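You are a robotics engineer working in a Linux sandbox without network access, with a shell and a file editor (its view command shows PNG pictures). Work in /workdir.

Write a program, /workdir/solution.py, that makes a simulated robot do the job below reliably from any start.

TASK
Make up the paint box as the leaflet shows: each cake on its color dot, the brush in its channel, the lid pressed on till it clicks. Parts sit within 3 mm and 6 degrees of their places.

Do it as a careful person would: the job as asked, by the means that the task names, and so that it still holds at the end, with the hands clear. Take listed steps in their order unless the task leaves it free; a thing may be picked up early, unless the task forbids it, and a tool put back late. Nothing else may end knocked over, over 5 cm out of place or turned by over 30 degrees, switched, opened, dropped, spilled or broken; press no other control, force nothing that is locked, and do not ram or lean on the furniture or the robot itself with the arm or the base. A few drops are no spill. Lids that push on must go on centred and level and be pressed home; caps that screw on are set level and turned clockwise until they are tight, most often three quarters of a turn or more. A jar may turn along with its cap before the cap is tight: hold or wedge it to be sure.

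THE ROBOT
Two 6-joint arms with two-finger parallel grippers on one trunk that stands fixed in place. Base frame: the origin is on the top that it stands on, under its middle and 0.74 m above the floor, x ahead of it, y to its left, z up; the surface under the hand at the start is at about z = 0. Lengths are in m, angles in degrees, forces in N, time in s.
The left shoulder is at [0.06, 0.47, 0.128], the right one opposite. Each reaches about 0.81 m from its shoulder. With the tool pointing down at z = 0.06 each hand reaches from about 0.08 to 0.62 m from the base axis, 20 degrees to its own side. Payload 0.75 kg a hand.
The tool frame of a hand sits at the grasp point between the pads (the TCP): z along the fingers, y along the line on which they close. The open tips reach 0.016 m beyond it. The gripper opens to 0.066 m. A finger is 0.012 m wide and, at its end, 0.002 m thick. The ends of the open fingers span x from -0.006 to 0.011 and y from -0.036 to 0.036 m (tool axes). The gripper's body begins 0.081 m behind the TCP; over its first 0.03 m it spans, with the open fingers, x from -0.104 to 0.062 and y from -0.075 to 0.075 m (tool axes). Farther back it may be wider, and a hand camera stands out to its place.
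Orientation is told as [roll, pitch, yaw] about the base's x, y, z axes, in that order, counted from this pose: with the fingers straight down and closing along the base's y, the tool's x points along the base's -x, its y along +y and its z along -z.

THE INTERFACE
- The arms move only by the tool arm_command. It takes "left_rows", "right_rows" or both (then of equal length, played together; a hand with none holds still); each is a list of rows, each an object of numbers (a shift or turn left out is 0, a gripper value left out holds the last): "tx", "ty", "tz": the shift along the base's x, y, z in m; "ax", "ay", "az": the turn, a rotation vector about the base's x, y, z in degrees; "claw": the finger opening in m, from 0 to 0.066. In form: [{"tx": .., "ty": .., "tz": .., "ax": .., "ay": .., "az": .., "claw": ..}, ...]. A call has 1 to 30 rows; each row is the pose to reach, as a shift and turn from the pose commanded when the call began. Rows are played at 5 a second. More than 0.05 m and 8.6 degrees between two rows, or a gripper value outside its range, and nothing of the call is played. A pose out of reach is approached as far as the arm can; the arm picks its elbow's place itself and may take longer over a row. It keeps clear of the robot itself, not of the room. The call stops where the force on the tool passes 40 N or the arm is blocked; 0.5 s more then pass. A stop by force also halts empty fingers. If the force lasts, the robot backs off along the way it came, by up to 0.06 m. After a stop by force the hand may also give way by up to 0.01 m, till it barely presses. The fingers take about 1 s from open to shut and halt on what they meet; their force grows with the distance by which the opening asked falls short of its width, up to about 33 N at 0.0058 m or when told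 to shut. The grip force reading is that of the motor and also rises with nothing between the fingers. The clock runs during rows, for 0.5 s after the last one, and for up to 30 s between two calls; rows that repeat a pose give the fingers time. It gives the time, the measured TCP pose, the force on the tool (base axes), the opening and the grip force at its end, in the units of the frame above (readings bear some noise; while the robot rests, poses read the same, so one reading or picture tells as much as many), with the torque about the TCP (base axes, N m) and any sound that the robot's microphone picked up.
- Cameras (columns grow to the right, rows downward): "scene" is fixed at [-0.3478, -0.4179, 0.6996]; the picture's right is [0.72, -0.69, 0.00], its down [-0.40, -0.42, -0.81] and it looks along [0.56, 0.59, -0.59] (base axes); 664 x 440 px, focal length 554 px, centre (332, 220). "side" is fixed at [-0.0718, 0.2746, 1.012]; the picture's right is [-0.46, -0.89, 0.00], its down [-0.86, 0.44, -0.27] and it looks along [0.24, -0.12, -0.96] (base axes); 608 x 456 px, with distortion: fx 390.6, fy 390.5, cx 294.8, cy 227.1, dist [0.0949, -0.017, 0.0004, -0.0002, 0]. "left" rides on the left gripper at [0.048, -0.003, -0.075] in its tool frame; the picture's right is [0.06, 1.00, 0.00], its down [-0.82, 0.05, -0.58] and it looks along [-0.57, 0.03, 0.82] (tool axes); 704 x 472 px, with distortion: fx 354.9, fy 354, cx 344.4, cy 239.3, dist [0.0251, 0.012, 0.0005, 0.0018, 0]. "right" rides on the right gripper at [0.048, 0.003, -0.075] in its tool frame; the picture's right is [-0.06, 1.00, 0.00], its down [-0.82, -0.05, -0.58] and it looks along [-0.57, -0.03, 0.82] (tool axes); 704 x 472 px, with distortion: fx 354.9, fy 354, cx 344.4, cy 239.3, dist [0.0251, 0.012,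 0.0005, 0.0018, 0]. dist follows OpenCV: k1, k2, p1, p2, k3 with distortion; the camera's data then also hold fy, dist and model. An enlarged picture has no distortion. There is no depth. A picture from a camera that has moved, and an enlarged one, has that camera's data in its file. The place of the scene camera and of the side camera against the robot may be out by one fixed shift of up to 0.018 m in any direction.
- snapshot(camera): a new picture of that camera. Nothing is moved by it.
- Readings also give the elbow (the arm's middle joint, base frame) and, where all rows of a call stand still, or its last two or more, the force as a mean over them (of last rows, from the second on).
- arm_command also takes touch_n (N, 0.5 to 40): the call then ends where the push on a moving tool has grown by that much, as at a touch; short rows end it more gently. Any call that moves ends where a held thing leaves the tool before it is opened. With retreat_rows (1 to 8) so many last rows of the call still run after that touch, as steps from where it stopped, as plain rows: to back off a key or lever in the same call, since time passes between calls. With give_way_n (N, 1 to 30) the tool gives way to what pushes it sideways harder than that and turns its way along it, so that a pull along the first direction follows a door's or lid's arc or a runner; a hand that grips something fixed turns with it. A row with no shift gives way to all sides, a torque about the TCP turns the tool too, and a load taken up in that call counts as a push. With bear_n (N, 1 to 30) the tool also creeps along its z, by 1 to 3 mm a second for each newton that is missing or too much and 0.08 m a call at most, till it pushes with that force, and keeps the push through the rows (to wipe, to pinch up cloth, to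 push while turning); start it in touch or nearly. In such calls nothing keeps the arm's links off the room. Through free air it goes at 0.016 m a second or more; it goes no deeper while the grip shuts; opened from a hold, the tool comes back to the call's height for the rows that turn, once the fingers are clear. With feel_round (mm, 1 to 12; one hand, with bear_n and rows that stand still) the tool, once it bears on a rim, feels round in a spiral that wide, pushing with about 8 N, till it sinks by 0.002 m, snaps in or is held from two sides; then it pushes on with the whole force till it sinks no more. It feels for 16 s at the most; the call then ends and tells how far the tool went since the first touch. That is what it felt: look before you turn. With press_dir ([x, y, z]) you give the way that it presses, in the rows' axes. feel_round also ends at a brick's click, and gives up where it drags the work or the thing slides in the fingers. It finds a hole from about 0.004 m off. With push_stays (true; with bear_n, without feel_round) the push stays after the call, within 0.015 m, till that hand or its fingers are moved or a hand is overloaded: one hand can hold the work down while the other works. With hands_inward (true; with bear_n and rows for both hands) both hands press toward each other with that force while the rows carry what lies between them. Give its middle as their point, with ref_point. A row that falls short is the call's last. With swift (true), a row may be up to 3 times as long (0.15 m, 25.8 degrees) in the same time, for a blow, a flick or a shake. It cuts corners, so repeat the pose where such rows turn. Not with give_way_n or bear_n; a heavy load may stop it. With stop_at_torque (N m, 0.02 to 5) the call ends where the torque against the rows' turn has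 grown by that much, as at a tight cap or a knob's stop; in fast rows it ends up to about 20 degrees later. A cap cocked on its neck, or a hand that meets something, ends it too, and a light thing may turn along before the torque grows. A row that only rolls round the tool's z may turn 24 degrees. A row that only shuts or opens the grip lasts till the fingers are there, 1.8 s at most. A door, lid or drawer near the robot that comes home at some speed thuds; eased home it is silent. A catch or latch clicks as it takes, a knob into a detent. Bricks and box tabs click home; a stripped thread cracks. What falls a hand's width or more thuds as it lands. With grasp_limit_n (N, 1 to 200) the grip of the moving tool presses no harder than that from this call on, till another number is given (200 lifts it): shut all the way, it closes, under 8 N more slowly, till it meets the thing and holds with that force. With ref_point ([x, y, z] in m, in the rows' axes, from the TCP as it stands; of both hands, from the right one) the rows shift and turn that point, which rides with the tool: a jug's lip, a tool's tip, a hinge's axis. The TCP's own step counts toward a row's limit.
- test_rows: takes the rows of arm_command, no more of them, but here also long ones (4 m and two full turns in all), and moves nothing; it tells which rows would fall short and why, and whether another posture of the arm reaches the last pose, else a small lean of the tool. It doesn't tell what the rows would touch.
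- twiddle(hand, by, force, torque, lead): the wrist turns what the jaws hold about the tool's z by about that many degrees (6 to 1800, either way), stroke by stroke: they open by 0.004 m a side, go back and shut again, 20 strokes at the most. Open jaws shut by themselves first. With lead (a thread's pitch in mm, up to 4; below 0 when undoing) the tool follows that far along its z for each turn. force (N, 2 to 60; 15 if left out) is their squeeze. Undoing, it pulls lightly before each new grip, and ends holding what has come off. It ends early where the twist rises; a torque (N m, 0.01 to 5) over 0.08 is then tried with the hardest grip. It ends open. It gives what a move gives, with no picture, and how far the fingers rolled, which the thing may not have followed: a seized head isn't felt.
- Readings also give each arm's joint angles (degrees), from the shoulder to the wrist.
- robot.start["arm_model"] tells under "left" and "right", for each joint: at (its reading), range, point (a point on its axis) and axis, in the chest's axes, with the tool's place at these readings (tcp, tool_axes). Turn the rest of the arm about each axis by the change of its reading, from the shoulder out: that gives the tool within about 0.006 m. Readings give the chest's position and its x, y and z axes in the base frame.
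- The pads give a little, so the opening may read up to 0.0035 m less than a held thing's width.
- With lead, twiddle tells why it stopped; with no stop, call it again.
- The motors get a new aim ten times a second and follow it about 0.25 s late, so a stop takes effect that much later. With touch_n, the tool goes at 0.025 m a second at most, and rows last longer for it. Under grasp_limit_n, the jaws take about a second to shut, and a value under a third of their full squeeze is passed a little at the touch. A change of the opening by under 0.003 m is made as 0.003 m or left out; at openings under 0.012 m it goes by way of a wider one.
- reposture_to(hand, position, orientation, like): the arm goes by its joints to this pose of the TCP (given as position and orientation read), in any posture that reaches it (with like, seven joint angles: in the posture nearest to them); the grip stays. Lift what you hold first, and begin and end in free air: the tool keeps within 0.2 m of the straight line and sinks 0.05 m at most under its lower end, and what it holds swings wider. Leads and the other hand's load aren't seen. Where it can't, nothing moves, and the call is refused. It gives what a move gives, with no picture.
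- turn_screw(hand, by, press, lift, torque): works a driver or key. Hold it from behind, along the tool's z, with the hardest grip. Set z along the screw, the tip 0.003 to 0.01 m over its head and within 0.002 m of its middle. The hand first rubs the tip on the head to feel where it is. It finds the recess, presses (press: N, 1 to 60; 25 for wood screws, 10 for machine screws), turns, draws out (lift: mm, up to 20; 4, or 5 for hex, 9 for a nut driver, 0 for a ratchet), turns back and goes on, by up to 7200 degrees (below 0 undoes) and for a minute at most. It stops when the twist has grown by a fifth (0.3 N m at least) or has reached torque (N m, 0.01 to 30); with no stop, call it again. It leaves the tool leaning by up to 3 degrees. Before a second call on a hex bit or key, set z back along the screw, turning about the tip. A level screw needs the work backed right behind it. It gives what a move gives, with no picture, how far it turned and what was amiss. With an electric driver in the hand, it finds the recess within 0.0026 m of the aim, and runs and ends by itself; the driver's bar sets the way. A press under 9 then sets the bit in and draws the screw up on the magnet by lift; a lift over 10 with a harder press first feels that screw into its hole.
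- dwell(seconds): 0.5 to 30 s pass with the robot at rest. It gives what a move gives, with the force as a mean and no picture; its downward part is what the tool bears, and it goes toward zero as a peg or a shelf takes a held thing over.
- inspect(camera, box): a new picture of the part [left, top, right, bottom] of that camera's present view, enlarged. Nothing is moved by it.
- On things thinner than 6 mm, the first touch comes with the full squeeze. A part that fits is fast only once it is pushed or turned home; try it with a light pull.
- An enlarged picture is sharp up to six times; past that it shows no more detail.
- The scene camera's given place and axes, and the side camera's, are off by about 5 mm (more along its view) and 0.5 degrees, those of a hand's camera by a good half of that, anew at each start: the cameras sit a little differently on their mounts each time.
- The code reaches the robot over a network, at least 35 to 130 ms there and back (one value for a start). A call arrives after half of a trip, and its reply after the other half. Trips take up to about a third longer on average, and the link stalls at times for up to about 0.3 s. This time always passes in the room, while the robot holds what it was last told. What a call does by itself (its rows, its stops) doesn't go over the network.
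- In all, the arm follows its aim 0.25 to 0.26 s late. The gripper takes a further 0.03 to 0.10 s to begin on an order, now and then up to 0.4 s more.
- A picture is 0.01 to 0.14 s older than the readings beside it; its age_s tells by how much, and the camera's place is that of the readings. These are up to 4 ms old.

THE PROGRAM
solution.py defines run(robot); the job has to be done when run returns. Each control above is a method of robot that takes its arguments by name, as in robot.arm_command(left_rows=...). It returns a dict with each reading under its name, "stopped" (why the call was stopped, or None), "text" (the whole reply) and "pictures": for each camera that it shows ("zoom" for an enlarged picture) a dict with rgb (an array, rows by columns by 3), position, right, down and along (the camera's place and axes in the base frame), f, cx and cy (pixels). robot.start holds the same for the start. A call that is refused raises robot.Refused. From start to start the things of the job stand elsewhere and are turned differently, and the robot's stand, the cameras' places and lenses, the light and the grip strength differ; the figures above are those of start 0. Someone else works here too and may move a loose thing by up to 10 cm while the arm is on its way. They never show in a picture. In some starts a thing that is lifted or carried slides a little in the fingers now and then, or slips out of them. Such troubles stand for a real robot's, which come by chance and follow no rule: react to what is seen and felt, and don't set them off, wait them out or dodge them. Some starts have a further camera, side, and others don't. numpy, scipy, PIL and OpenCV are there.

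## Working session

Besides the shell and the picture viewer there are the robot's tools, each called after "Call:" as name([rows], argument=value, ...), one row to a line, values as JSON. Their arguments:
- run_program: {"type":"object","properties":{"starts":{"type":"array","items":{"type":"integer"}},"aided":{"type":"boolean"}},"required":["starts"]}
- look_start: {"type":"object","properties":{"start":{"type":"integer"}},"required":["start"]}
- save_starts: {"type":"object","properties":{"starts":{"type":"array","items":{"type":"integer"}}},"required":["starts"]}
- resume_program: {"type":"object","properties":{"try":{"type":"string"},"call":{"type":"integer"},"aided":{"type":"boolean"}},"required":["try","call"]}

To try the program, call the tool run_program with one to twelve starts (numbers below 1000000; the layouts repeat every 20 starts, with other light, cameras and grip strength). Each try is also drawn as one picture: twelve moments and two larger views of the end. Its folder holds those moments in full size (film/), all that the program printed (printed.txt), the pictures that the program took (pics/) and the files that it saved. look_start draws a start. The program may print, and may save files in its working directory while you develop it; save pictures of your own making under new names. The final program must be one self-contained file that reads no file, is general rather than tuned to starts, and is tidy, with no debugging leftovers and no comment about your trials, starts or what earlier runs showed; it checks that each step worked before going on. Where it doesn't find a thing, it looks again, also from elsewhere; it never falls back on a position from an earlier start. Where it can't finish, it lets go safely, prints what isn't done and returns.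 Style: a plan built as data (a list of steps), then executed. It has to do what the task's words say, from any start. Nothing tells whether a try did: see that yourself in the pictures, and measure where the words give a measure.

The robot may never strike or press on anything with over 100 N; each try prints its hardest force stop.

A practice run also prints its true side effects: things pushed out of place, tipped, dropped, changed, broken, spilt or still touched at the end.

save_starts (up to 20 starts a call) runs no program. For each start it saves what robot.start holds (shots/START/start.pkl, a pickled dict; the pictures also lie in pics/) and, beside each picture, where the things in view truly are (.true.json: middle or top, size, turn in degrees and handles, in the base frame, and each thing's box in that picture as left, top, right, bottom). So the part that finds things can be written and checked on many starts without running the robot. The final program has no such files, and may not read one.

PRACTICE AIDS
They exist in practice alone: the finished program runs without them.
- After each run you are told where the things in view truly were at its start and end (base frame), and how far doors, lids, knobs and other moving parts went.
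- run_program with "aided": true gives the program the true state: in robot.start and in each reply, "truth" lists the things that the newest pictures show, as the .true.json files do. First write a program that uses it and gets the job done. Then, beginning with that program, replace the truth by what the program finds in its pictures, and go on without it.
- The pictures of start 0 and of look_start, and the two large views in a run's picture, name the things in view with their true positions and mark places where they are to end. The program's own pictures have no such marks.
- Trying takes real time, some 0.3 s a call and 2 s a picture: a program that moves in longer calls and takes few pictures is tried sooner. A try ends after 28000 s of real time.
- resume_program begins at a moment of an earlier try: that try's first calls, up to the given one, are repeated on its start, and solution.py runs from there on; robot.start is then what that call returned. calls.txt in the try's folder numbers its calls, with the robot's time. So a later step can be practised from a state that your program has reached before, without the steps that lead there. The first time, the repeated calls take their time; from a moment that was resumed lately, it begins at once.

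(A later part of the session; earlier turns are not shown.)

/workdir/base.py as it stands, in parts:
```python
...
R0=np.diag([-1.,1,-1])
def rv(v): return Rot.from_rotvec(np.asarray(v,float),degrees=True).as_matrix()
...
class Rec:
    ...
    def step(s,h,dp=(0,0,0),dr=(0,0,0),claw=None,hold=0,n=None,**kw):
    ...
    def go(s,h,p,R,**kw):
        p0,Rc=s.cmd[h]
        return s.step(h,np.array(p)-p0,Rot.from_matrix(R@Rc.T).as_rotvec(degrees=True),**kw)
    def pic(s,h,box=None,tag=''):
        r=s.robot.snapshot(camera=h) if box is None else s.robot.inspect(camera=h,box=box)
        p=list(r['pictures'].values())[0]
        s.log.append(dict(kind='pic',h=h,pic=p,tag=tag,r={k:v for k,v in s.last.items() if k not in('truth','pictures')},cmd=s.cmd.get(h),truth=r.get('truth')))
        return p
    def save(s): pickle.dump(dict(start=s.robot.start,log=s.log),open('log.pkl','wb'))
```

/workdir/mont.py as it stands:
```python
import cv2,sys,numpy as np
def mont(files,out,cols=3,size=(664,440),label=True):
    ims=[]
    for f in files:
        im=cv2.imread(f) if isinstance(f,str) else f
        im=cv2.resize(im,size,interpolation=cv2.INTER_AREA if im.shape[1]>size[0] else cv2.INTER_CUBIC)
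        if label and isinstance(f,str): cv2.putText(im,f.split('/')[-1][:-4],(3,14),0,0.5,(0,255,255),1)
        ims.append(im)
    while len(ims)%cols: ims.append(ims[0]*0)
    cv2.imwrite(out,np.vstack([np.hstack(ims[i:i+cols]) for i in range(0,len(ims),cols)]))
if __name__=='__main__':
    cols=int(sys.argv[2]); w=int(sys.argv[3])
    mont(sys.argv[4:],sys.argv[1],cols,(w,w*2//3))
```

```bash
cd /workdir; ls runs; cat runs/003*/printed.txt | sed 's/  */ /g'
```

```text
002_start4
003_start4
go cmd [278. 100. 100.] err [-0.8 1.9 4.8] [-0.1 0.3 0.7] F [0.8, -1.1, 1.5] q [59.3, 16.6, 0.0, 91.6, 0.3, 71.9, -30.1] 5.4
time: 5.4
left_position: [0.2772, 0.1019, 0.1048]
left_orientation: [-0.3, -0.1, -89.3]
left_wrist_force: [0.8, -1.1, 1.5]
left_ft_torque: [0.03, 0.15, -0.01]
left_gripper_width: 0.0659
left_finger_force: 0.1
left_joint angles: [59.3, 16.6, 0.0, 91.6, 0.3, 71.9, -30.1]
left_elbow: [0.133, 0.347, 0.3981]
right_position: [0.2504, -0.3183, 0.2062]
right_orientation: [-0.2, 0.5, 0.0]
right_wrist_force: [3.5, 3.2, 0.8]
right_ft_torque: [0.07, -0.1, -0.03]
right_gripper_width: 0.0659
right_finger_force: 0.1
right_joint angles: [38.5, -21.3, 0.0, 115.7, 0.2, 86.1, 38.5]
right_elbow: [0.0179, -0.503, 0.429]
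left joints allow a turn about the tool's z of: [140.0, -200.0]
chest position: [0.0003, -0.0001, 0.1279]
chest axes: [[1.0, 0.0, 0.0], [0.0, 1.0, 0.0], [0.0, 0.0, 1.0]]
hold cmd [278. 100. 100.] err [-1.3 1.3 3.2] [-0. 0.4 0.5] F [0.3, -0.1, 2.0] q [59.4, 16.8, 0.0, 91.7, 0.3, 71.8, -30.2] 6.8
go cmd [278. 100. 60.] err [-1.5 1.2 5.2] [0.3 0.5 0.1] F [-0.1, -1.1, 1.6] q [59.4, 19.6, 0.0, 95.1, 0.3, 65.8, -30.7] 7.8
hold cmd [278. 100. 60.] err [-1.2 1.4 4.4] [0.3 0.5 0.1] F [0.8, -0.4, 1.8] q [59.4, 19.7, 0.0, 95.2, 0.3, 65.7, -30.7] 9.2
ax0 +1 cmd [279. 100. 60.] err [-2.6 1.9 2.9] [0.5 0.6 0. ] F [-1.4, 0.1, 1.3] q [59.4, 19.9, 0.0, 95.2, 0.3, 65.7, -30.7] 10.0
ax0 +1 cmd [280. 100. 60.] err [-2.8 2.3 2.7] [0.5 0.6 0. ] F [-1.4, 2.0, 1.4] q [59.3, 19.9, 0.0, 95.2, 0.3, 65.6, -30.9] 10.8
ax0 +1 cmd [281. 100. 60.] err [-3.2 2.6 2.5] [0.5 0.6 0. ] F [-0.8, 1.7, 1.0] q [59.2, 19.9, 0.0, 95.2, 0.3, 65.6, -31.0] 11.6
ax0 +1 cmd [282. 100. 60.] err [-3.4 3.2 1. ] [0.7 0.7 0. ] F [-3.5, 3.9, -0.5] q [59.1, 20.1, 0.0, 95.2, 0.3, 65.6, -31.1] 12.4
ax0 +1 cmd [283. 100. 60.] err [-4.3 3.2 1. ] [0.7 0.7 0. ] F [-1.6, 2.8, 0.9] q [59.1, 20.2, 0.0, 95.2, 0.3, 65.6, -31.1] 13.2
ax0 +1 cmd [284. 100. 60.] err [-4.1 3.7 1. ] [0.6 0.7 0. ] F [-2.6, 3.8, -0.4] q [58.9, 20.2, 0.0, 95.2, 0.3, 65.6, -31.3] 14.0
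ax0 +1 cmd [285. 100. 60.] err [-4.6 3.2 0.6] [0.6 0.7 0. ] F [-3.2, 4.6, -0.9] q [58.9, 20.3, 0.0, 95.0, 0.3, 65.6, -31.3] 14.8
ax0 +1 cmd [286. 100. 60.] err [-4.7 3.8 0.8] [0.7 0.7 0. ] F [-2.9, 2.9, -0.1] q [58.7, 20.3, 0.0, 95.0, 0.3, 65.7, -31.4] 15.6
ax0 -1 cmd [285. 100. 60.] err [-3.2 3.5 0.4] [0.7 0.7 0. ] F [-1.3, 4.0, 0.3] q [58.7, 20.5, 0.0, 94.9, 0.3, 65.7, -31.5] 16.4
ax0 -1 cmd [284. 100. 60.] err [-2.2 3.4 0.4] [0.7 0.7 0. ] F [-1.7, 3.5, -0.9] q [58.7, 20.5, 0.0, 94.8, 0.3, 65.7, -31.5] 17.2
ax0 -1 cmd [283. 100. 60.] err [-1.1 3.3 0.5] [0.7 0.7 0. ] F [-1.2, 2.5, 0.0] q [58.7, 20.5, 0.0, 94.8, 0.3, 65.7, -31.5] 18.0
ax0 -1 cmd [282. 100. 60.] err [-0.3 3.2 0.4] [0.7 0.7 0. ] F [0.5, 1.2, 0.6] q [58.7, 20.5, 0.0, 94.8, 0.3, 65.7, -31.4] 18.8
ax0 -1 cmd [281. 100. 60.] err [-0.4 2.5 0.2] [0.7 0.7 0. ] F [1.7, -0.3, 1.0] q [58.9, 20.5, 0.0, 94.8, 0.3, 65.7, -31.2] 19.6
ax0 -1 cmd [280. 100. 60.] err [-0.2 2.3 0.1] [0.7 0.8 0. ] F [1.2, -2.1, 0.9] q [59.0, 20.5, 0.0, 94.8, 0.3, 65.7, -31.1] 20.4
ax0 -1 cmd [279. 100. 60.] err [ 0. 2.3 -0.5] [0.8 0.8 0.01] F [1.0, -1.5, 2.9] q [59.1, 20.5, 0.0, 94.9, 0.3, 65.7, -31.1] 21.3
ax0 -1 cmd [278. 100. 60.] err [ 0. 3.3 -1.7] [1. 0.9 0.01] F [2.2, -2.2, 0.9] q [59.1, 20.5, 0.0, 95.2, 0.3, 65.6, -31.0] 22.1
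ax0 -1 cmd [277. 100. 60.] err [-0.6 2.8 -2. ] [1. 0.9 0.01] F [2.4, -2.2, 0.5] q [59.4, 20.5, 0.0, 95.3, 0.3, 65.6, -30.8] 22.9
ax0 -1 cmd [276. 100. 60.] err [-0.5 3.1 -2.8] [1.1 1. 0.01] F [2.0, -4.0, 1.0] q [59.4, 20.5, 0.0, 95.5, 0.3, 65.5, -30.7] 23.7
ax0 -1 cmd [275. 100. 60.] err [-0.3 3.9 -3.8] [1.2 1.1 0.01] F [1.4, -2.7, 0.5] q [59.5, 20.5, 0.0, 95.7, 0.3, 65.5, -30.7] 24.5
ax0 -1 cmd [274. 100. 60.] err [ 0.6 4. -3.9] [1.2 1.1 0.01] F [1.4, -2.6, 0.5] q [59.5, 20.5, 0.0, 95.7, 0.3, 65.4, -30.6] 25.3
ax0 +1 cmd [275. 100. 60.] err [-0.5 4.1 -3.9] [1.2 1.1 0.01] F [1.2, -3.4, 0.6] q [59.5, 20.5, 0.0, 95.8, 0.3, 65.4, -30.6] 26.1
ax0 +1 cmd [276. 100. 60.] err [-1.6 4.1 -4. ] [1.3 1.1 0.01] F [0.6, -2.0, 0.2] q [59.5, 20.5, 0.0, 95.8, 0.3, 65.4, -30.6] 26.9
ax0 +1 cmd [277. 100. 60.] err [-2.7 4.1 -4. ] [1.3 1.1 0.01] F [-0.8, -0.4, 0.0] q [59.5, 20.5, 0.0, 95.8, 0.3, 65.4, -30.6] 27.8
ax0 +1 cmd [278. 100. 60.] err [-3.6 4.1 -4. ] [1.2 1.1 0.01] F [0.2, -0.3, -0.6] q [59.5, 20.4, 0.0, 95.8, 0.3, 65.4, -30.6] 28.6
ax1 +1 cmd [278. 101. 60.] err [-3.6 3.1 -3.9] [1.2 1.1 0.01] F [0.1, -0.4, 0.5] q [59.5, 20.4, 0.0, 95.8, 0.3, 65.4, -30.6] 29.4
ax1 +1 cmd [278. 102. 60.] err [-3.6 2.2 -4. ] [1.2 1.1 0.01] F [1.6, -2.3, 0.1] q [59.5, 20.4, 0.0, 95.8, 0.3, 65.4, -30.6] 30.1
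ax1 +1 cmd [278. 103. 60.] err [-4.1 1.8 -4.4] [1.3 1.1 0.01] F [1.8, -4.0, 1.1] q [59.5, 20.4, 0.0, 95.9, 0.3, 65.4, -30.7] 30.9
ax1 +1 cmd [278. 104. 60.] err [-3.4 2.2 -5.5] [1.5 1.2 0.02] F [1.9, -4.0, 0.1] q [59.3, 20.4, 0.0, 96.2, 0.3, 65.3, -30.8] 31.8
ax1 +1 cmd [278. 105. 60.] err [-4. 2. -6.2] [1.6 1.3 0.02] F [2.3, -5.6, 0.3] q [59.3, 20.4, 0.0, 96.4, 0.3, 65.3, -30.8] 32.5
ax1 +1 cmd [278. 106. 60.] err [-3.8 1.9 -6.5] [1.6 1.3 0.02] F [2.1, -5.0, 0.6] q [59.2, 20.4, 0.0, 96.5, 0.3, 65.2, -30.9] 33.4
ax1 +1 cmd [278. 107. 60.] err [-4.1 2.5 -7.9] [1.8 1.4 0.02] F [2.5, -4.5, -0.7] q [59.2, 20.4, 0.0, 96.8, 0.3, 65.2, -31.0] 34.1
ax1 +1 cmd [278. 108. 60.] err [-4. 2.9 -8.7] [1.9 1.5 0.02] F [2.8, -4.9, 0.6] q [59.1, 20.3, 0.0, 97.0, 0.3, 65.1, -31.1] 35.0
ax1 -1 cmd [278. 107. 60.] err [-4. 4. -8.7] [1.9 1.5 0.02] F [2.1, -3.1, -1.5] q [59.1, 20.3, 0.0, 97.0, 0.3, 65.1, -31.1] 35.8
ax1 -1 cmd [278. 106. 60.] err [-3.9 5. -8.6] [1.9 1.4 0.02] F [1.1, -1.3, -1.1] q [59.1, 20.3, 0.0, 97.0, 0.3, 65.1, -31.1] 36.5
ax1 -1 cmd [278. 105. 60.] err [-3.9 5.9 -8.4] [1.8 1.4 0.02] F [-0.3, -0.5, -2.2] q [59.1, 20.3, 0.0, 97.0, 0.3, 65.0, -31.1] 37.4
ax1 -1 cmd [278. 104. 60.] err [-3.8 6.7 -8.2] [1.8 1.4 0.02] F [0.3, 0.3, -1.1] q [59.1, 20.3, 0.0, 97.0, 0.3, 65.0, -31.1] 38.1
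ax1 -1 cmd [278. 103. 60.] err [-3.3 7.3 -7.9] [1.7 1.4 0.02] F [-0.8, 2.1, -1.6] q [59.1, 20.2, 0.0, 96.9, 0.3, 65.0, -31.1] 39.0
ax1 -1 cmd [278. 102. 60.] err [-2.3 6.4 -5.7] [1.4 1.2 0.01] F [-1.0, 2.1, -1.6] q [59.1, 20.2, 0.0, 96.5, 0.3, 65.1, -31.1] 39.8
ax1 -1 cmd [278. 101. 60.] err [-1.9 6.4 -4.9] [1.3 1.1 0.01] F [-1.0, 2.6, -1.2] q [59.1, 20.2, 0.0, 96.3, 0.3, 65.1, -31.1] 40.6
ax1 -1 cmd [278. 100. 60.] err [-1.2 6.3 -3.6] [1.1 1. 0.01] F [-1.1, 3.0, -1.8] q [59.1, 20.2, 0.0, 96.0, 0.3, 65.2, -31.0] 41.4
ax1 -1 cmd [278. 99. 60.] err [-1.7 6.9 -3.5] [1.1 1. 0.01] F [-1.6, 3.5, -2.2] q [59.2, 20.2, 0.0, 96.0, 0.3, 65.3, -30.9] 42.2
ax1 -1 cmd [278. 98. 60.] err [-2.3 6. -2.1] [1. 0.9 0.01] F [-2.2, 3.8, -0.5] q [59.3, 20.2, 0.0, 95.7, 0.3, 65.4, -30.8] 43.0
ax1 -1 cmd [278. 97. 60.] err [-1.6 5.5 -0.5] [0.8 0.8 0.01] F [-2.1, 4.1, -0.4] q [59.4, 20.2, 0.0, 95.4, 0.3, 65.5, -30.8] 43.8
ax1 -1 cmd [278. 96. 60.] err [-1.6 5.6 0.1] [0.7 0.7 0. ] F [-2.8, 4.9, 0.5] q [59.4, 20.3, 0.0, 95.2, 0.3, 65.5, -30.7] 44.6
ax1 +1 cmd [278. 97. 60.] err [-1.7 4.5 0.2] [0.7 0.7 0. ] F [-2.5, 5.3, -0.7] q [59.4, 20.3, 0.0, 95.1, 0.3, 65.6, -30.7] 45.4
ax1 +1 cmd [278. 98. 60.] err [-1.6 3.3 0.3] [0.7 0.7 0. ] F [-0.9, 2.7, -0.2] q [59.4, 20.3, 0.0, 95.1, 0.3, 65.6, -30.7] 46.2
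ax1 +1 cmd [278. 99. 60.] err [-1.6 2.3 0.3] [0.7 0.7 0. ] F [-1.6, 0.4, 0.6] q [59.4, 20.3, 0.0, 95.1, 0.3, 65.6, -30.7] 47.0
ax1 +1 cmd [278. 100. 60.] err [-1.7 1.4 0.1] [0.7 0.7 0. ] F [1.3, -1.8, 2.0] q [59.4, 20.3, 0.0, 95.1, 0.3, 65.6, -30.7] 47.8
ax2 +1 cmd [278. 100. 61.] err [-1.8 1.6 -1.1] [0.7 0.7 0. ] F [0.2, -2.7, 1.5] q [59.5, 20.3, 0.0, 95.2, 0.3, 65.6, -30.7] 48.6
ax2 +1 cmd [278. 100. 62.] err [-1.9 1.7 -2.2] [0.7 0.8 0. ] F [0.5, -0.4, -0.9] q [59.5, 20.3, 0.0, 95.2, 0.3, 65.6, -30.7] 49.4
ax2 +1 cmd [278. 100. 63.] err [-2. 2.1 -2.8] [0.9 0.8 0.01] F [-0.2, 0.1, 0.3] q [59.5, 20.3, 0.0, 95.2, 0.3, 65.7, -30.7] 50.2
ax2 +1 cmd [278. 100. 64.] err [-2.1 2.7 -4. ] [1. 0.9 0.01] F [-0.5, 0.4, -1.2] q [59.4, 20.3, 0.0, 95.2, 0.3, 65.9, -30.7] 51.0
ax2 +1 cmd [278. 100. 65.] err [-2.2 2.8 -4.9] [1.1 0.9 0.01] F [0.2, -1.0, -0.6] q [59.4, 20.3, 0.0, 95.2, 0.3, 65.9, -30.7] 51.8
ax2 +1 cmd [278. 100. 66.] err [-2.4 3.1 -5.9] [1.1 1. 0.01] F [1.5, -1.0, -0.5] q [59.4, 20.3, 0.0, 95.2, 0.3, 66.0, -30.7] 52.6
ax2 +1 cmd [278. 100. 67.] err [-3.4 4.3 -6.9] [1.4 1.2 0.01] F [-0.5, 1.8, -1.6] q [59.5, 20.3, 0.0, 95.2, 0.3, 66.4, -30.7] 53.4
ax2 +1 cmd [278. 100. 68.] err [-3.6 4.7 -7.6] [1.6 1.2 0.02] F [-1.0, 1.2, -3.5] q [59.5, 20.3, 0.0, 95.2, 0.3, 66.6, -30.7] 54.2
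ax2 -1 cmd [278. 100. 67.] err [-3.6 4.6 -6.4] [1.5 1.2 0.02] F [-1.2, 1.1, -1.5] q [59.5, 20.3, 0.0, 95.1, 0.3, 66.6, -30.7] 55.0
ax2 -1 cmd [278. 100. 66.] err [-3.3 4.5 -5.2] [1.5 1.2 0.02] F [-0.2, -0.1, -0.4] q [59.4, 20.2, 0.0, 95.1, 0.3, 66.6, -30.7] 55.8
ax2 -1 cmd [278. 100. 65.] err [-3. 3.8 -4.1] [1.4 1.1 0.01] F [1.1, -0.4, -0.1] q [59.4, 20.2, 0.0, 95.1, 0.3, 66.4, -30.7] 56.6
ax2 -1 cmd [278. 100. 64.] err [-2.7 3.4 -3.2] [1.2 1. 0.01] F [1.3, -1.5, 0.1] q [59.4, 20.2, 0.0, 95.1, 0.3, 66.3, -30.7] 57.4
ax2 -1 cmd [278. 100. 63.] err [-2.3 3. -2.3] [1.1 1. 0.01] F [-0.3, -0.9, -0.8] q [59.4, 20.2, 0.0, 95.1, 0.3, 66.2, -30.7] 58.2
ax2 -1 cmd [278. 100. 62.] err [-2.3 3. -1.3] [1.1 1. 0.01] F [0.7, -0.8, 0.6] q [59.4, 20.2, 0.0, 95.1, 0.3, 66.1, -30.7] 59.0
ax2 -1 cmd [278. 100. 61.] err [-2. 2.6 -0.3] [0.9 0.9 0.01] F [0.9, -2.5, 0.8] q [59.4, 20.2, 0.0, 95.1, 0.3, 65.9, -30.7] 59.8
ax2 -1 cmd [278. 100. 60.] err [-2.2 2.8 -0.4] [0.9 0.9 0.01] F [1.2, -1.7, 1.3] q [59.4, 20.2, 0.0, 95.4, 0.3, 65.7, -30.7] 60.6
ax2 -1 cmd [278. 100. 59.] err [-2. 2.6 0.5] [0.8 0.8 0.01] F [1.9, -2.3, 1.2] q [59.4, 20.2, 0.0, 95.4, 0.3, 65.5, -30.7] 61.4
ax2 -1 cmd [278. 100. 58.] err [-1.8 2.1 1.3] [0.7 0.7 0. ] F [1.1, -0.7, 1.3] q [59.4, 20.2, 0.0, 95.4, 0.3, 65.4, -30.7] 62.2
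ax2 -1 cmd [278. 100. 57.] err [-1.7 1.9 1.8] [0.6 0.7 0. ] F [0.3, -2.8, 1.8] q [59.4, 20.2, 0.0, 95.5, 0.3, 65.1, -30.7] 63.0
ax2 -1 cmd [278. 100. 56.] err [-1.9 2.4 2. ] [0.6 0.7 0. ] F [0.4, -1.9, 2.5] q [59.4, 20.2, 0.0, 95.7, 0.3, 65.0, -30.7] 63.8
ax2 +1 cmd [278. 100. 57.] err [-1.9 2.5 0.8] [0.6 0.7 0. ] F [-0.3, -0.6, 0.4] q [59.4, 20.3, 0.0, 95.7, 0.3, 64.9, -30.7] 64.6
ax2 +1 cmd [278. 100. 58.] err [-2.1 2.8 -0.3] [0.7 0.7 0. ] F [-0.8, 1.4, -0.5] q [59.4, 20.3, 0.0, 95.7, 0.3, 65.0, -30.7] 65.4
ax2 +1 cmd [278. 100. 59.] err [-2.2 3.2 -1.4] [0.8 0.8 0.01] F [-0.8, 1.4, -1.2] q [59.4, 20.3, 0.0, 95.7, 0.3, 65.1, -30.7] 66.2
ax2 +1 cmd [278. 100. 60.] err [-2.4 3.6 -2.3] [0.9 0.8 0.01] F [0.2, 0.8, 0.0] q [59.4, 20.3, 0.0, 95.7, 0.3, 65.3, -30.7] 67.0
yaw +1 cmd [278. 100. 60.] err [-2.4 3.6 -2.3] [ 0.9 0.81 -0.29] F [-0.1, 0.4, -0.6] q [59.4, 20.3, 0.0, 95.7, 0.3, 65.3, -30.5] 67.8
yaw +1 cmd [278. 100. 60.] err [-2.5 3.7 -2.3] [ 0.89 0.91 -0.49] F [0.3, -1.1, -0.3] q [59.4, 20.3, 0.0, 95.7, 0.3, 65.3, -30.2] 68.6
yaw +1 cmd [278. 100. 60.] err [-2.5 3.7 -2.4] [ 0.88 0.82 -0.19] F [0.0, 1.3, -0.7] q [59.4, 20.3, 0.0, 95.7, 0.3, 65.3, -29.4] 69.4
yaw +1 cmd [278. 100. 60.] err [-2.5 3.6 -2.3] [ 0.87 0.83 -0.39] F [-1.4, 2.6, -0.9] q [59.4, 20.3, 0.0, 95.7, 0.3, 65.3, -29.2] 70.2
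yaw +1 cmd [278. 100. 60.] err [-2.4 3.6 -2.2] [ 0.87 0.84 -0.19] F [-0.5, 1.2, -1.0] q [59.4, 20.3, 0.0, 95.7, 0.3, 65.3, -28.4] 71.0
yaw -1 cmd [278. 100. 60.] err [-2.3 3.5 -2.2] [0.87 0.83 0.01] F [-1.7, 2.3, -0.3] q [59.4, 20.3, 0.0, 95.6, 0.3, 65.3, -28.8] 71.8
yaw -1 cmd [278. 100. 60.] err [-2.3 3.4 -2.1] [ 0.88 0.82 -0.09] F [-0.7, -0.1, 0.4] q [59.4, 20.3, 0.0, 95.6, 0.3, 65.3, -29.3] 72.6
yaw -1 cmd [278. 100. 60.] err [-2.2 3.5 -2.1] [0.89 0.82 0.11] F [0.2, -0.9, 0.0] q [59.4, 20.3, 0.0, 95.6, 0.3, 65.3, -29.7] 73.4
yaw -1 cmd [278. 100. 60.] err [-2.3 3.5 -2.2] [0.89 0.91 0.01] F [-0.4, 0.4, -0.2] q [59.4, 20.3, 0.0, 95.6, 0.3, 65.3, -30.2] 74.2
yaw -1 cmd [278. 100. 60.] err [-2.2 3.5 -2.2] [0.9 0.9 0.01] F [-0.7, -0.7, -0.9] q [59.4, 20.3, 0.0, 95.6, 0.3, 65.3, -30.7] 75.0
yaw -1 cmd [278. 100. 60.] err [-2.2 3.5 -2.1] [0.91 0.89 0.21] F [-1.6, 1.3, -1.2] q [59.4, 20.3, 0.0, 95.6, 0.3, 65.3, -31.1] 75.8
yaw -1 cmd [278. 100. 60.] err [-2.1 3.5 -2.1] [0.91 0.89 0.21] F [-0.5, -0.1, 0.1] q [59.4, 20.3, 0.0, 95.6, 0.3, 65.3, -31.6] 76.6
yaw -1 cmd [278. 100. 60.] err [-2.1 3.5 -2.1] [0.92 0.88 0.31] F [0.8, -0.5, -0.6] q [59.4, 20.3, 0.0, 95.6, 0.3, 65.4, -32.0] 77.4
yaw +1 cmd [278. 100. 60.] err [-2.1 3.6 -2.2] [ 0.92 0.88 -0.19] F [0.5, -0.1, 0.6] q [59.4, 20.3, 0.0, 95.6, 0.3, 65.4, -32.0] 78.2
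yaw +1 cmd [278. 100. 60.] err [-2.1 3.6 -2.2] [ 0.91 0.89 -0.59] F [0.0, 0.1, 0.7] q [59.4, 20.3, 0.0, 95.6, 0.3, 65.4, -31.9] 79.0
yaw +1 cmd [278. 100. 60.] err [-2.1 3.7 -2.2] [ 0.9 0.9 -0.29] F [0.8, 0.1, 0.3] q [59.4, 20.3, 0.0, 95.6, 0.3, 65.4, -31.1] 79.8
```

```bash
cd /workdir; cat base.py > solution.py; cat >> solution.py <<'E'
def run(robot):
    c=Rec(robot); np.set_printoptions(precision=2,suppress=True,linewidth=200)
    cy=[t for t in robot.start['truth'] if t['name']=='paint case'][0]['centre'][1]
    rng=np.random.default_rng(1)
    c.go('right',[0.25,-0.34,0.22],R0)
    for h,s in(('left',1),('right',-1)):
        def look(y,z,yaw,lean=(0,0,0),x=None,tag=''):
            R=rv(lean)@rv([0,0,yaw])@R0
            aim=np.array([0.272,y,0.012]); d=R@np.array([-0.26,0,0.966])
            cam=aim-d*(z+0.075)/(-d[2]); p=cam-R@np.array([0.048,0,-0.075])
            p[0]=min(p[0],0.33)
            t=robot.test_rows(**{h+'_rows':[dict(zip(('tx','ty','tz','ax','ay','az'),map(float,np.r_[p-c.cmd[h][0],Rot.from_matrix(R@c.cmd[h][1].T).as_rotvec(degrees=True)])))]})
            if 'short' in t['text']: print(h,'skip',y,z,yaw,lean,t['text'][:150]); return False
            c.go(h,p,R,hold=2); c.pic(h,tag=tag); return True
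        y0=max(cy,0.02) if s>0 else min(cy,-0.0)
        for yaw in(0,-45,-90,-135,-90,0,45,90):
            look(y0+s*0.06,0.16,yaw*s)
            look(y0+s*0.02,0.08,yaw*s)
        for lean in([-20*s,0,0],[0,15,0],[20*s,0,0],[0,-15,0]):
            look(y0+s*0.04,0.14,0,lean)
        for lean in([-20*s,0,0],[0,15,0],[20*s,0,0],[0,-15,0]):
            look(y0+s*0.04,0.12,-90*s,lean)
        look(cy+s*0.1,0.06,-90*s)
        for b in([200,0,500,200],[200,100,500,300]): c.pic(h,b,'zoom')
        for k in range(10):
            c.step(h,rng.uniform(-1,1,3)*0.008*(1,1,0.5),rng.uniform(-1,1,3)*2,hold=1); c.pic(h,[130,0,580,300],'small')
        look(cy+s*0.1,0.07,0)
        for b in([130,0,580,300],): c.pic(h,b,'zoom')
        c.go(h,[0.3,s*0.25,0.2],R0)
        for w in(0.066,0.05,0.04,0.03,0.02,0.01,0.0):
            c.step(h,claw=w,hold=3); c.pic(h,[130,80,580,380],'claw')
        c.go(h,[0.25,s*0.34,0.22],R0,claw=0.066)
    c.save()
E
```

```text
(no output)
```

Call:
run_program(starts=[4,1], aided=true)

```text
start 4: the program ran to its end; ended at 173 s after 233 calls; force stops 0; side effects: none; picture: runs/004_start4/film.png
truly, at the start (base frame, m): paint cake middle [0.247, 0.368, 0.016], turned -146.0 degrees; paint cake middle [0.392, -0.173, 0.016], turned 1.0 degrees; paint cake middle [0.306, 0.387, 0.007], turned 67.0 degrees; paint cake middle [0.239, -0.245, 0.007], turned 84.0 degrees; paint cake middle [0.182, -0.081, 0.013], turned 90.0 degrees; paint cake middle [0.298, 0.237, 0.016], turned 180.0 degrees; paint cake middle [0.176, -0.209, 0.012], turned -149.0 degrees; paint cake middle [0.353, 0.269, 0.016], turned -120.0 degrees; paint cake middle [0.294, -0.162, 0.016], turned -44.0 degrees; paint cake middle [0.193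, 0.217, 0.016], turned 46.0 degrees; paint cake middle [0.288, 0.283, 0.016], turned -71.0 degrees; paint brush middle [0.202, 0.07, 0.022], turned -90.0 degrees; paint case lid middle [0.363, 0.07, 0.018], turned -90.0 degrees; paint kit board middle [0.297, 0.07, 0.011], turned -90.0 degrees; paint case middle [0.272, 0.07, 0.013], turned -90.0 degrees; paint box leaflet middle [0.524, 0.135, 0.133], turned -90.0 degrees
truly, at the end (base frame, m): paint cake middle [0.247, 0.368, 0.016], turned -146.0 degrees; paint cake middle [0.392, -0.173, 0.016], turned 1.0 degrees; paint cake middle [0.306, 0.387, 0.007], turned 67.0 degrees; paint cake middle [0.239, -0.245, 0.007], turned 84.0 degrees; paint cake middle [0.182, -0.081, 0.013], turned 90.0 degrees; paint cake middle [0.298, 0.237, 0.016], turned 180.0 degrees; paint cake middle [0.176, -0.209, 0.012], turned -149.0 degrees; paint cake middle [0.353, 0.269, 0.016], turned -120.0 degrees; paint cake middle [0.294, -0.162, 0.016], turned -44.0 degrees; paint cake middle [0.193, 0.217, 0.016], turned 46.0 degrees; paint cake middle [0.288, 0.283, 0.016], turned -72.0 degrees; paint brush middle [0.202, 0.07, 0.022], turned -90.0 degrees; paint case lid middle [0.333, 0.015, 0.018], turned -90.0 degrees; day cup middle [0.21, -0.324, 0.015], turned -90.0 degrees; day cup middle [0.28, -0.303, 0.015], turned -90.0 degrees; day cup middle [0.28, -0.375, 0.015], turned -90.0 degrees
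right skip -0.04 0.14 0 [-20, 0, 0] right hand would fall short: row 1 (row 1: joint 5 at its end (1 is at the shoulder); short by 0.02 m and 7.0 degrees; no clear posture reaches the la

start 1: the program ran to its end; ended at 172 s after 235 calls; force stops 0; side effects: none; picture: runs/004_start1/film.png
truly, at the start (base frame, m): paint cake middle [0.197, 0.262, 0.016], turned -52.0 degrees; paint cake middle [0.335, -0.226, 0.016], turned 145.0 degrees; paint cake middle [0.273, 0.189, 0.016], turned 162.0 degrees; paint cake middle [0.361, -0.345, 0.011], turned 148.0 degrees; paint cake middle [0.256, -0.239, 0.016], turned -27.0 degrees; paint cake middle [0.215, 0.153, 0.016], turned 132.0 degrees; paint cake middle [0.17, -0.18, 0.007], turned 143.0 degrees; paint cake middle [0.353, 0.15, 0.016], turned -44.0 degrees; paint cake middle [0.288, -0.297, 0.016], turned 177.0 degrees; paint cake middle [0.308, 0.267, 0.016], turned 107.0 degrees; paint cake middle [0.406, 0.218, 0.016], turned -132.0 degrees; paint brush middle [0.202, -0.03, 0.022], turned -90.0 degrees; paint case lid middle [0.363, -0.03, 0.018], turned -90.0 degrees; paint case middle [0.272, -0.03, 0.013], turned -90.0 degrees; paint kit board middle [0.297, -0.03, 0.011], turned -90.0 degrees; paint box leaflet middle [0.571, -0.103, 0.133], turned -101.0 degrees
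truly, at the end (base frame, m): paint cake middle [0.197, 0.262, 0.016], turned -52.0 degrees; paint cake middle [0.335, -0.226, 0.016], turned 145.0 degrees; paint cake middle [0.273, 0.189, 0.016], turned 162.0 degrees; paint cake middle [0.361, -0.345, 0.011], turned 148.0 degrees; paint cake middle [0.256, -0.239, 0.016], turned -27.0 degrees; paint cake middle [0.215, 0.153, 0.016], turned 132.0 degrees; paint cake middle [0.17, -0.18, 0.007], turned 143.0 degrees; paint cake middle [0.353, 0.15, 0.016], turned -44.0 degrees; paint cake middle [0.288, -0.297, 0.016], turned 177.0 degrees; paint cake middle [0.308, 0.267, 0.016], turned 107.0 degrees; paint cake middle [0.406, 0.218, 0.016], turned -132.0 degrees; paint brush middle [0.202, -0.03, 0.022], turned -90.0 degrees; paint case lid middle [0.363, -0.03, 0.018], turned -90.0 degrees; day cup middle [0.28, -0.403, 0.015], turned -90.0 degrees; day cup middle [0.21, -0.424, 0.015], turned -90.0 degrees; timer battery middle [0.36, -0.417, 0.029], turned -90.0 degrees
```

```bash
cd /workdir; ls runs; ls runs/004*
```

```text
002_start4
003_start4
004_start1
004_start4
runs/004_start1:
calls.txt
film
film.png
log.pkl
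pics
printed.txt
solution.py

runs/004_start4:
calls.txt
film
film.png
log.pkl
pics
printed.txt
solution.py
```

```bash
cd /workdir; python3 -c "
import pickle,cv2
from mont import mont
L=pickle.load(open('runs/004_start4/log.pkl','rb'))['log']
P=[e for e in L if e['kind']=='pic']
print([(i,e['h'][0],e['tag']) for i,e in enumerate(P)])
im=lambda i:P[i]['pic']['rgb'][...,::-1].copy()
mont([im(i) for i in (1,5,24,25,26,37)],'v/a.png',3)
mont([im(i) for i in (38,39,41,42,43,44)],'v/b.png',3)
"
```

```text
[(0, 'l', ''), (1, 'l', ''), (2, 'l', ''), (3, 'l', ''), (4, 'l', ''), (5, 'l', ''), (6, 'l', ''), (7, 'l', ''), (8, 'l', ''), (9, 'l', ''), (10, 'l', ''), (11, 'l', ''), (12, 'l', ''), (13, 'l', ''), (14, 'l', ''), (15, 'l', ''), (16, 'l', ''), (17, 'l', ''), (18, 'l', ''), (19, 'l', ''), (20, 'l', ''), (21, 'l', ''), (22, 'l', ''), (23, 'l', ''), (24, 'l', ''), (25, 'l', 'zoom'), (26, 'l', 'zoom'), (27, 'l', 'small'), (28, 'l', 'small'), (29, 'l', 'small'), (30, 'l', 'small'), (31, 'l', 'small'), (32, 'l', 'small'), (33, 'l', 'small'), (34, 'l', 'small'), (35, 'l', 'small'), (36, 'l', 'small'), (37, 'l', ''), (38, 'l', 'zoom'), (39, 'l', 'claw'), (40, 'l', 'claw'), (41, 'l', 'claw'), (42, 'l', 'claw'), (43, 'l', 'claw'), (44, 'l', 'claw'), (45, 'l', 'claw'), (46, 'r', ''), (47, 'r', ''), (48, 'r', ''), (49, 'r', ''), (50, 'r', ''), (51, 'r', ''), (52, 'r', ''), (53, 'r', ''), (54, 'r', ''), (55, 'r', ''), (56, 'r', ''), (57, 'r', ''), (58, 'r', ''), (59, 'r', ''), (60, 'r', ''), (61, 'r', ''), (62, 'r', ''), (63, 'r', ''), (64, 'r', ''), (65, 'r', ''), (66, 'r', ''), (67, 'r', ''), (68, 'r', ''), (69, 'r', ''), (70, 'r', 'zoom'), (71, 'r', 'zoom'), (72, 'r', 'small'), (73, 'r', 'small'), (74, 'r', 'small'), (75, 'r', 'small'), (76, 'r', 'small'), (77, 'r', 'small'), (78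, 'r', 'small'), (79, 'r', 'small'), (80, 'r', 'small'), (81, 'r', 'small'), (82, 'r', ''), (83, 'r', 'zoom'), (84, 'r', 'claw'), (85, 'r', 'claw'), (86, 'r', 'claw'), (87, 'r', 'claw'), (88, 'r', 'claw'), (89, 'r', 'claw'), (90, 'r', 'claw')]
```

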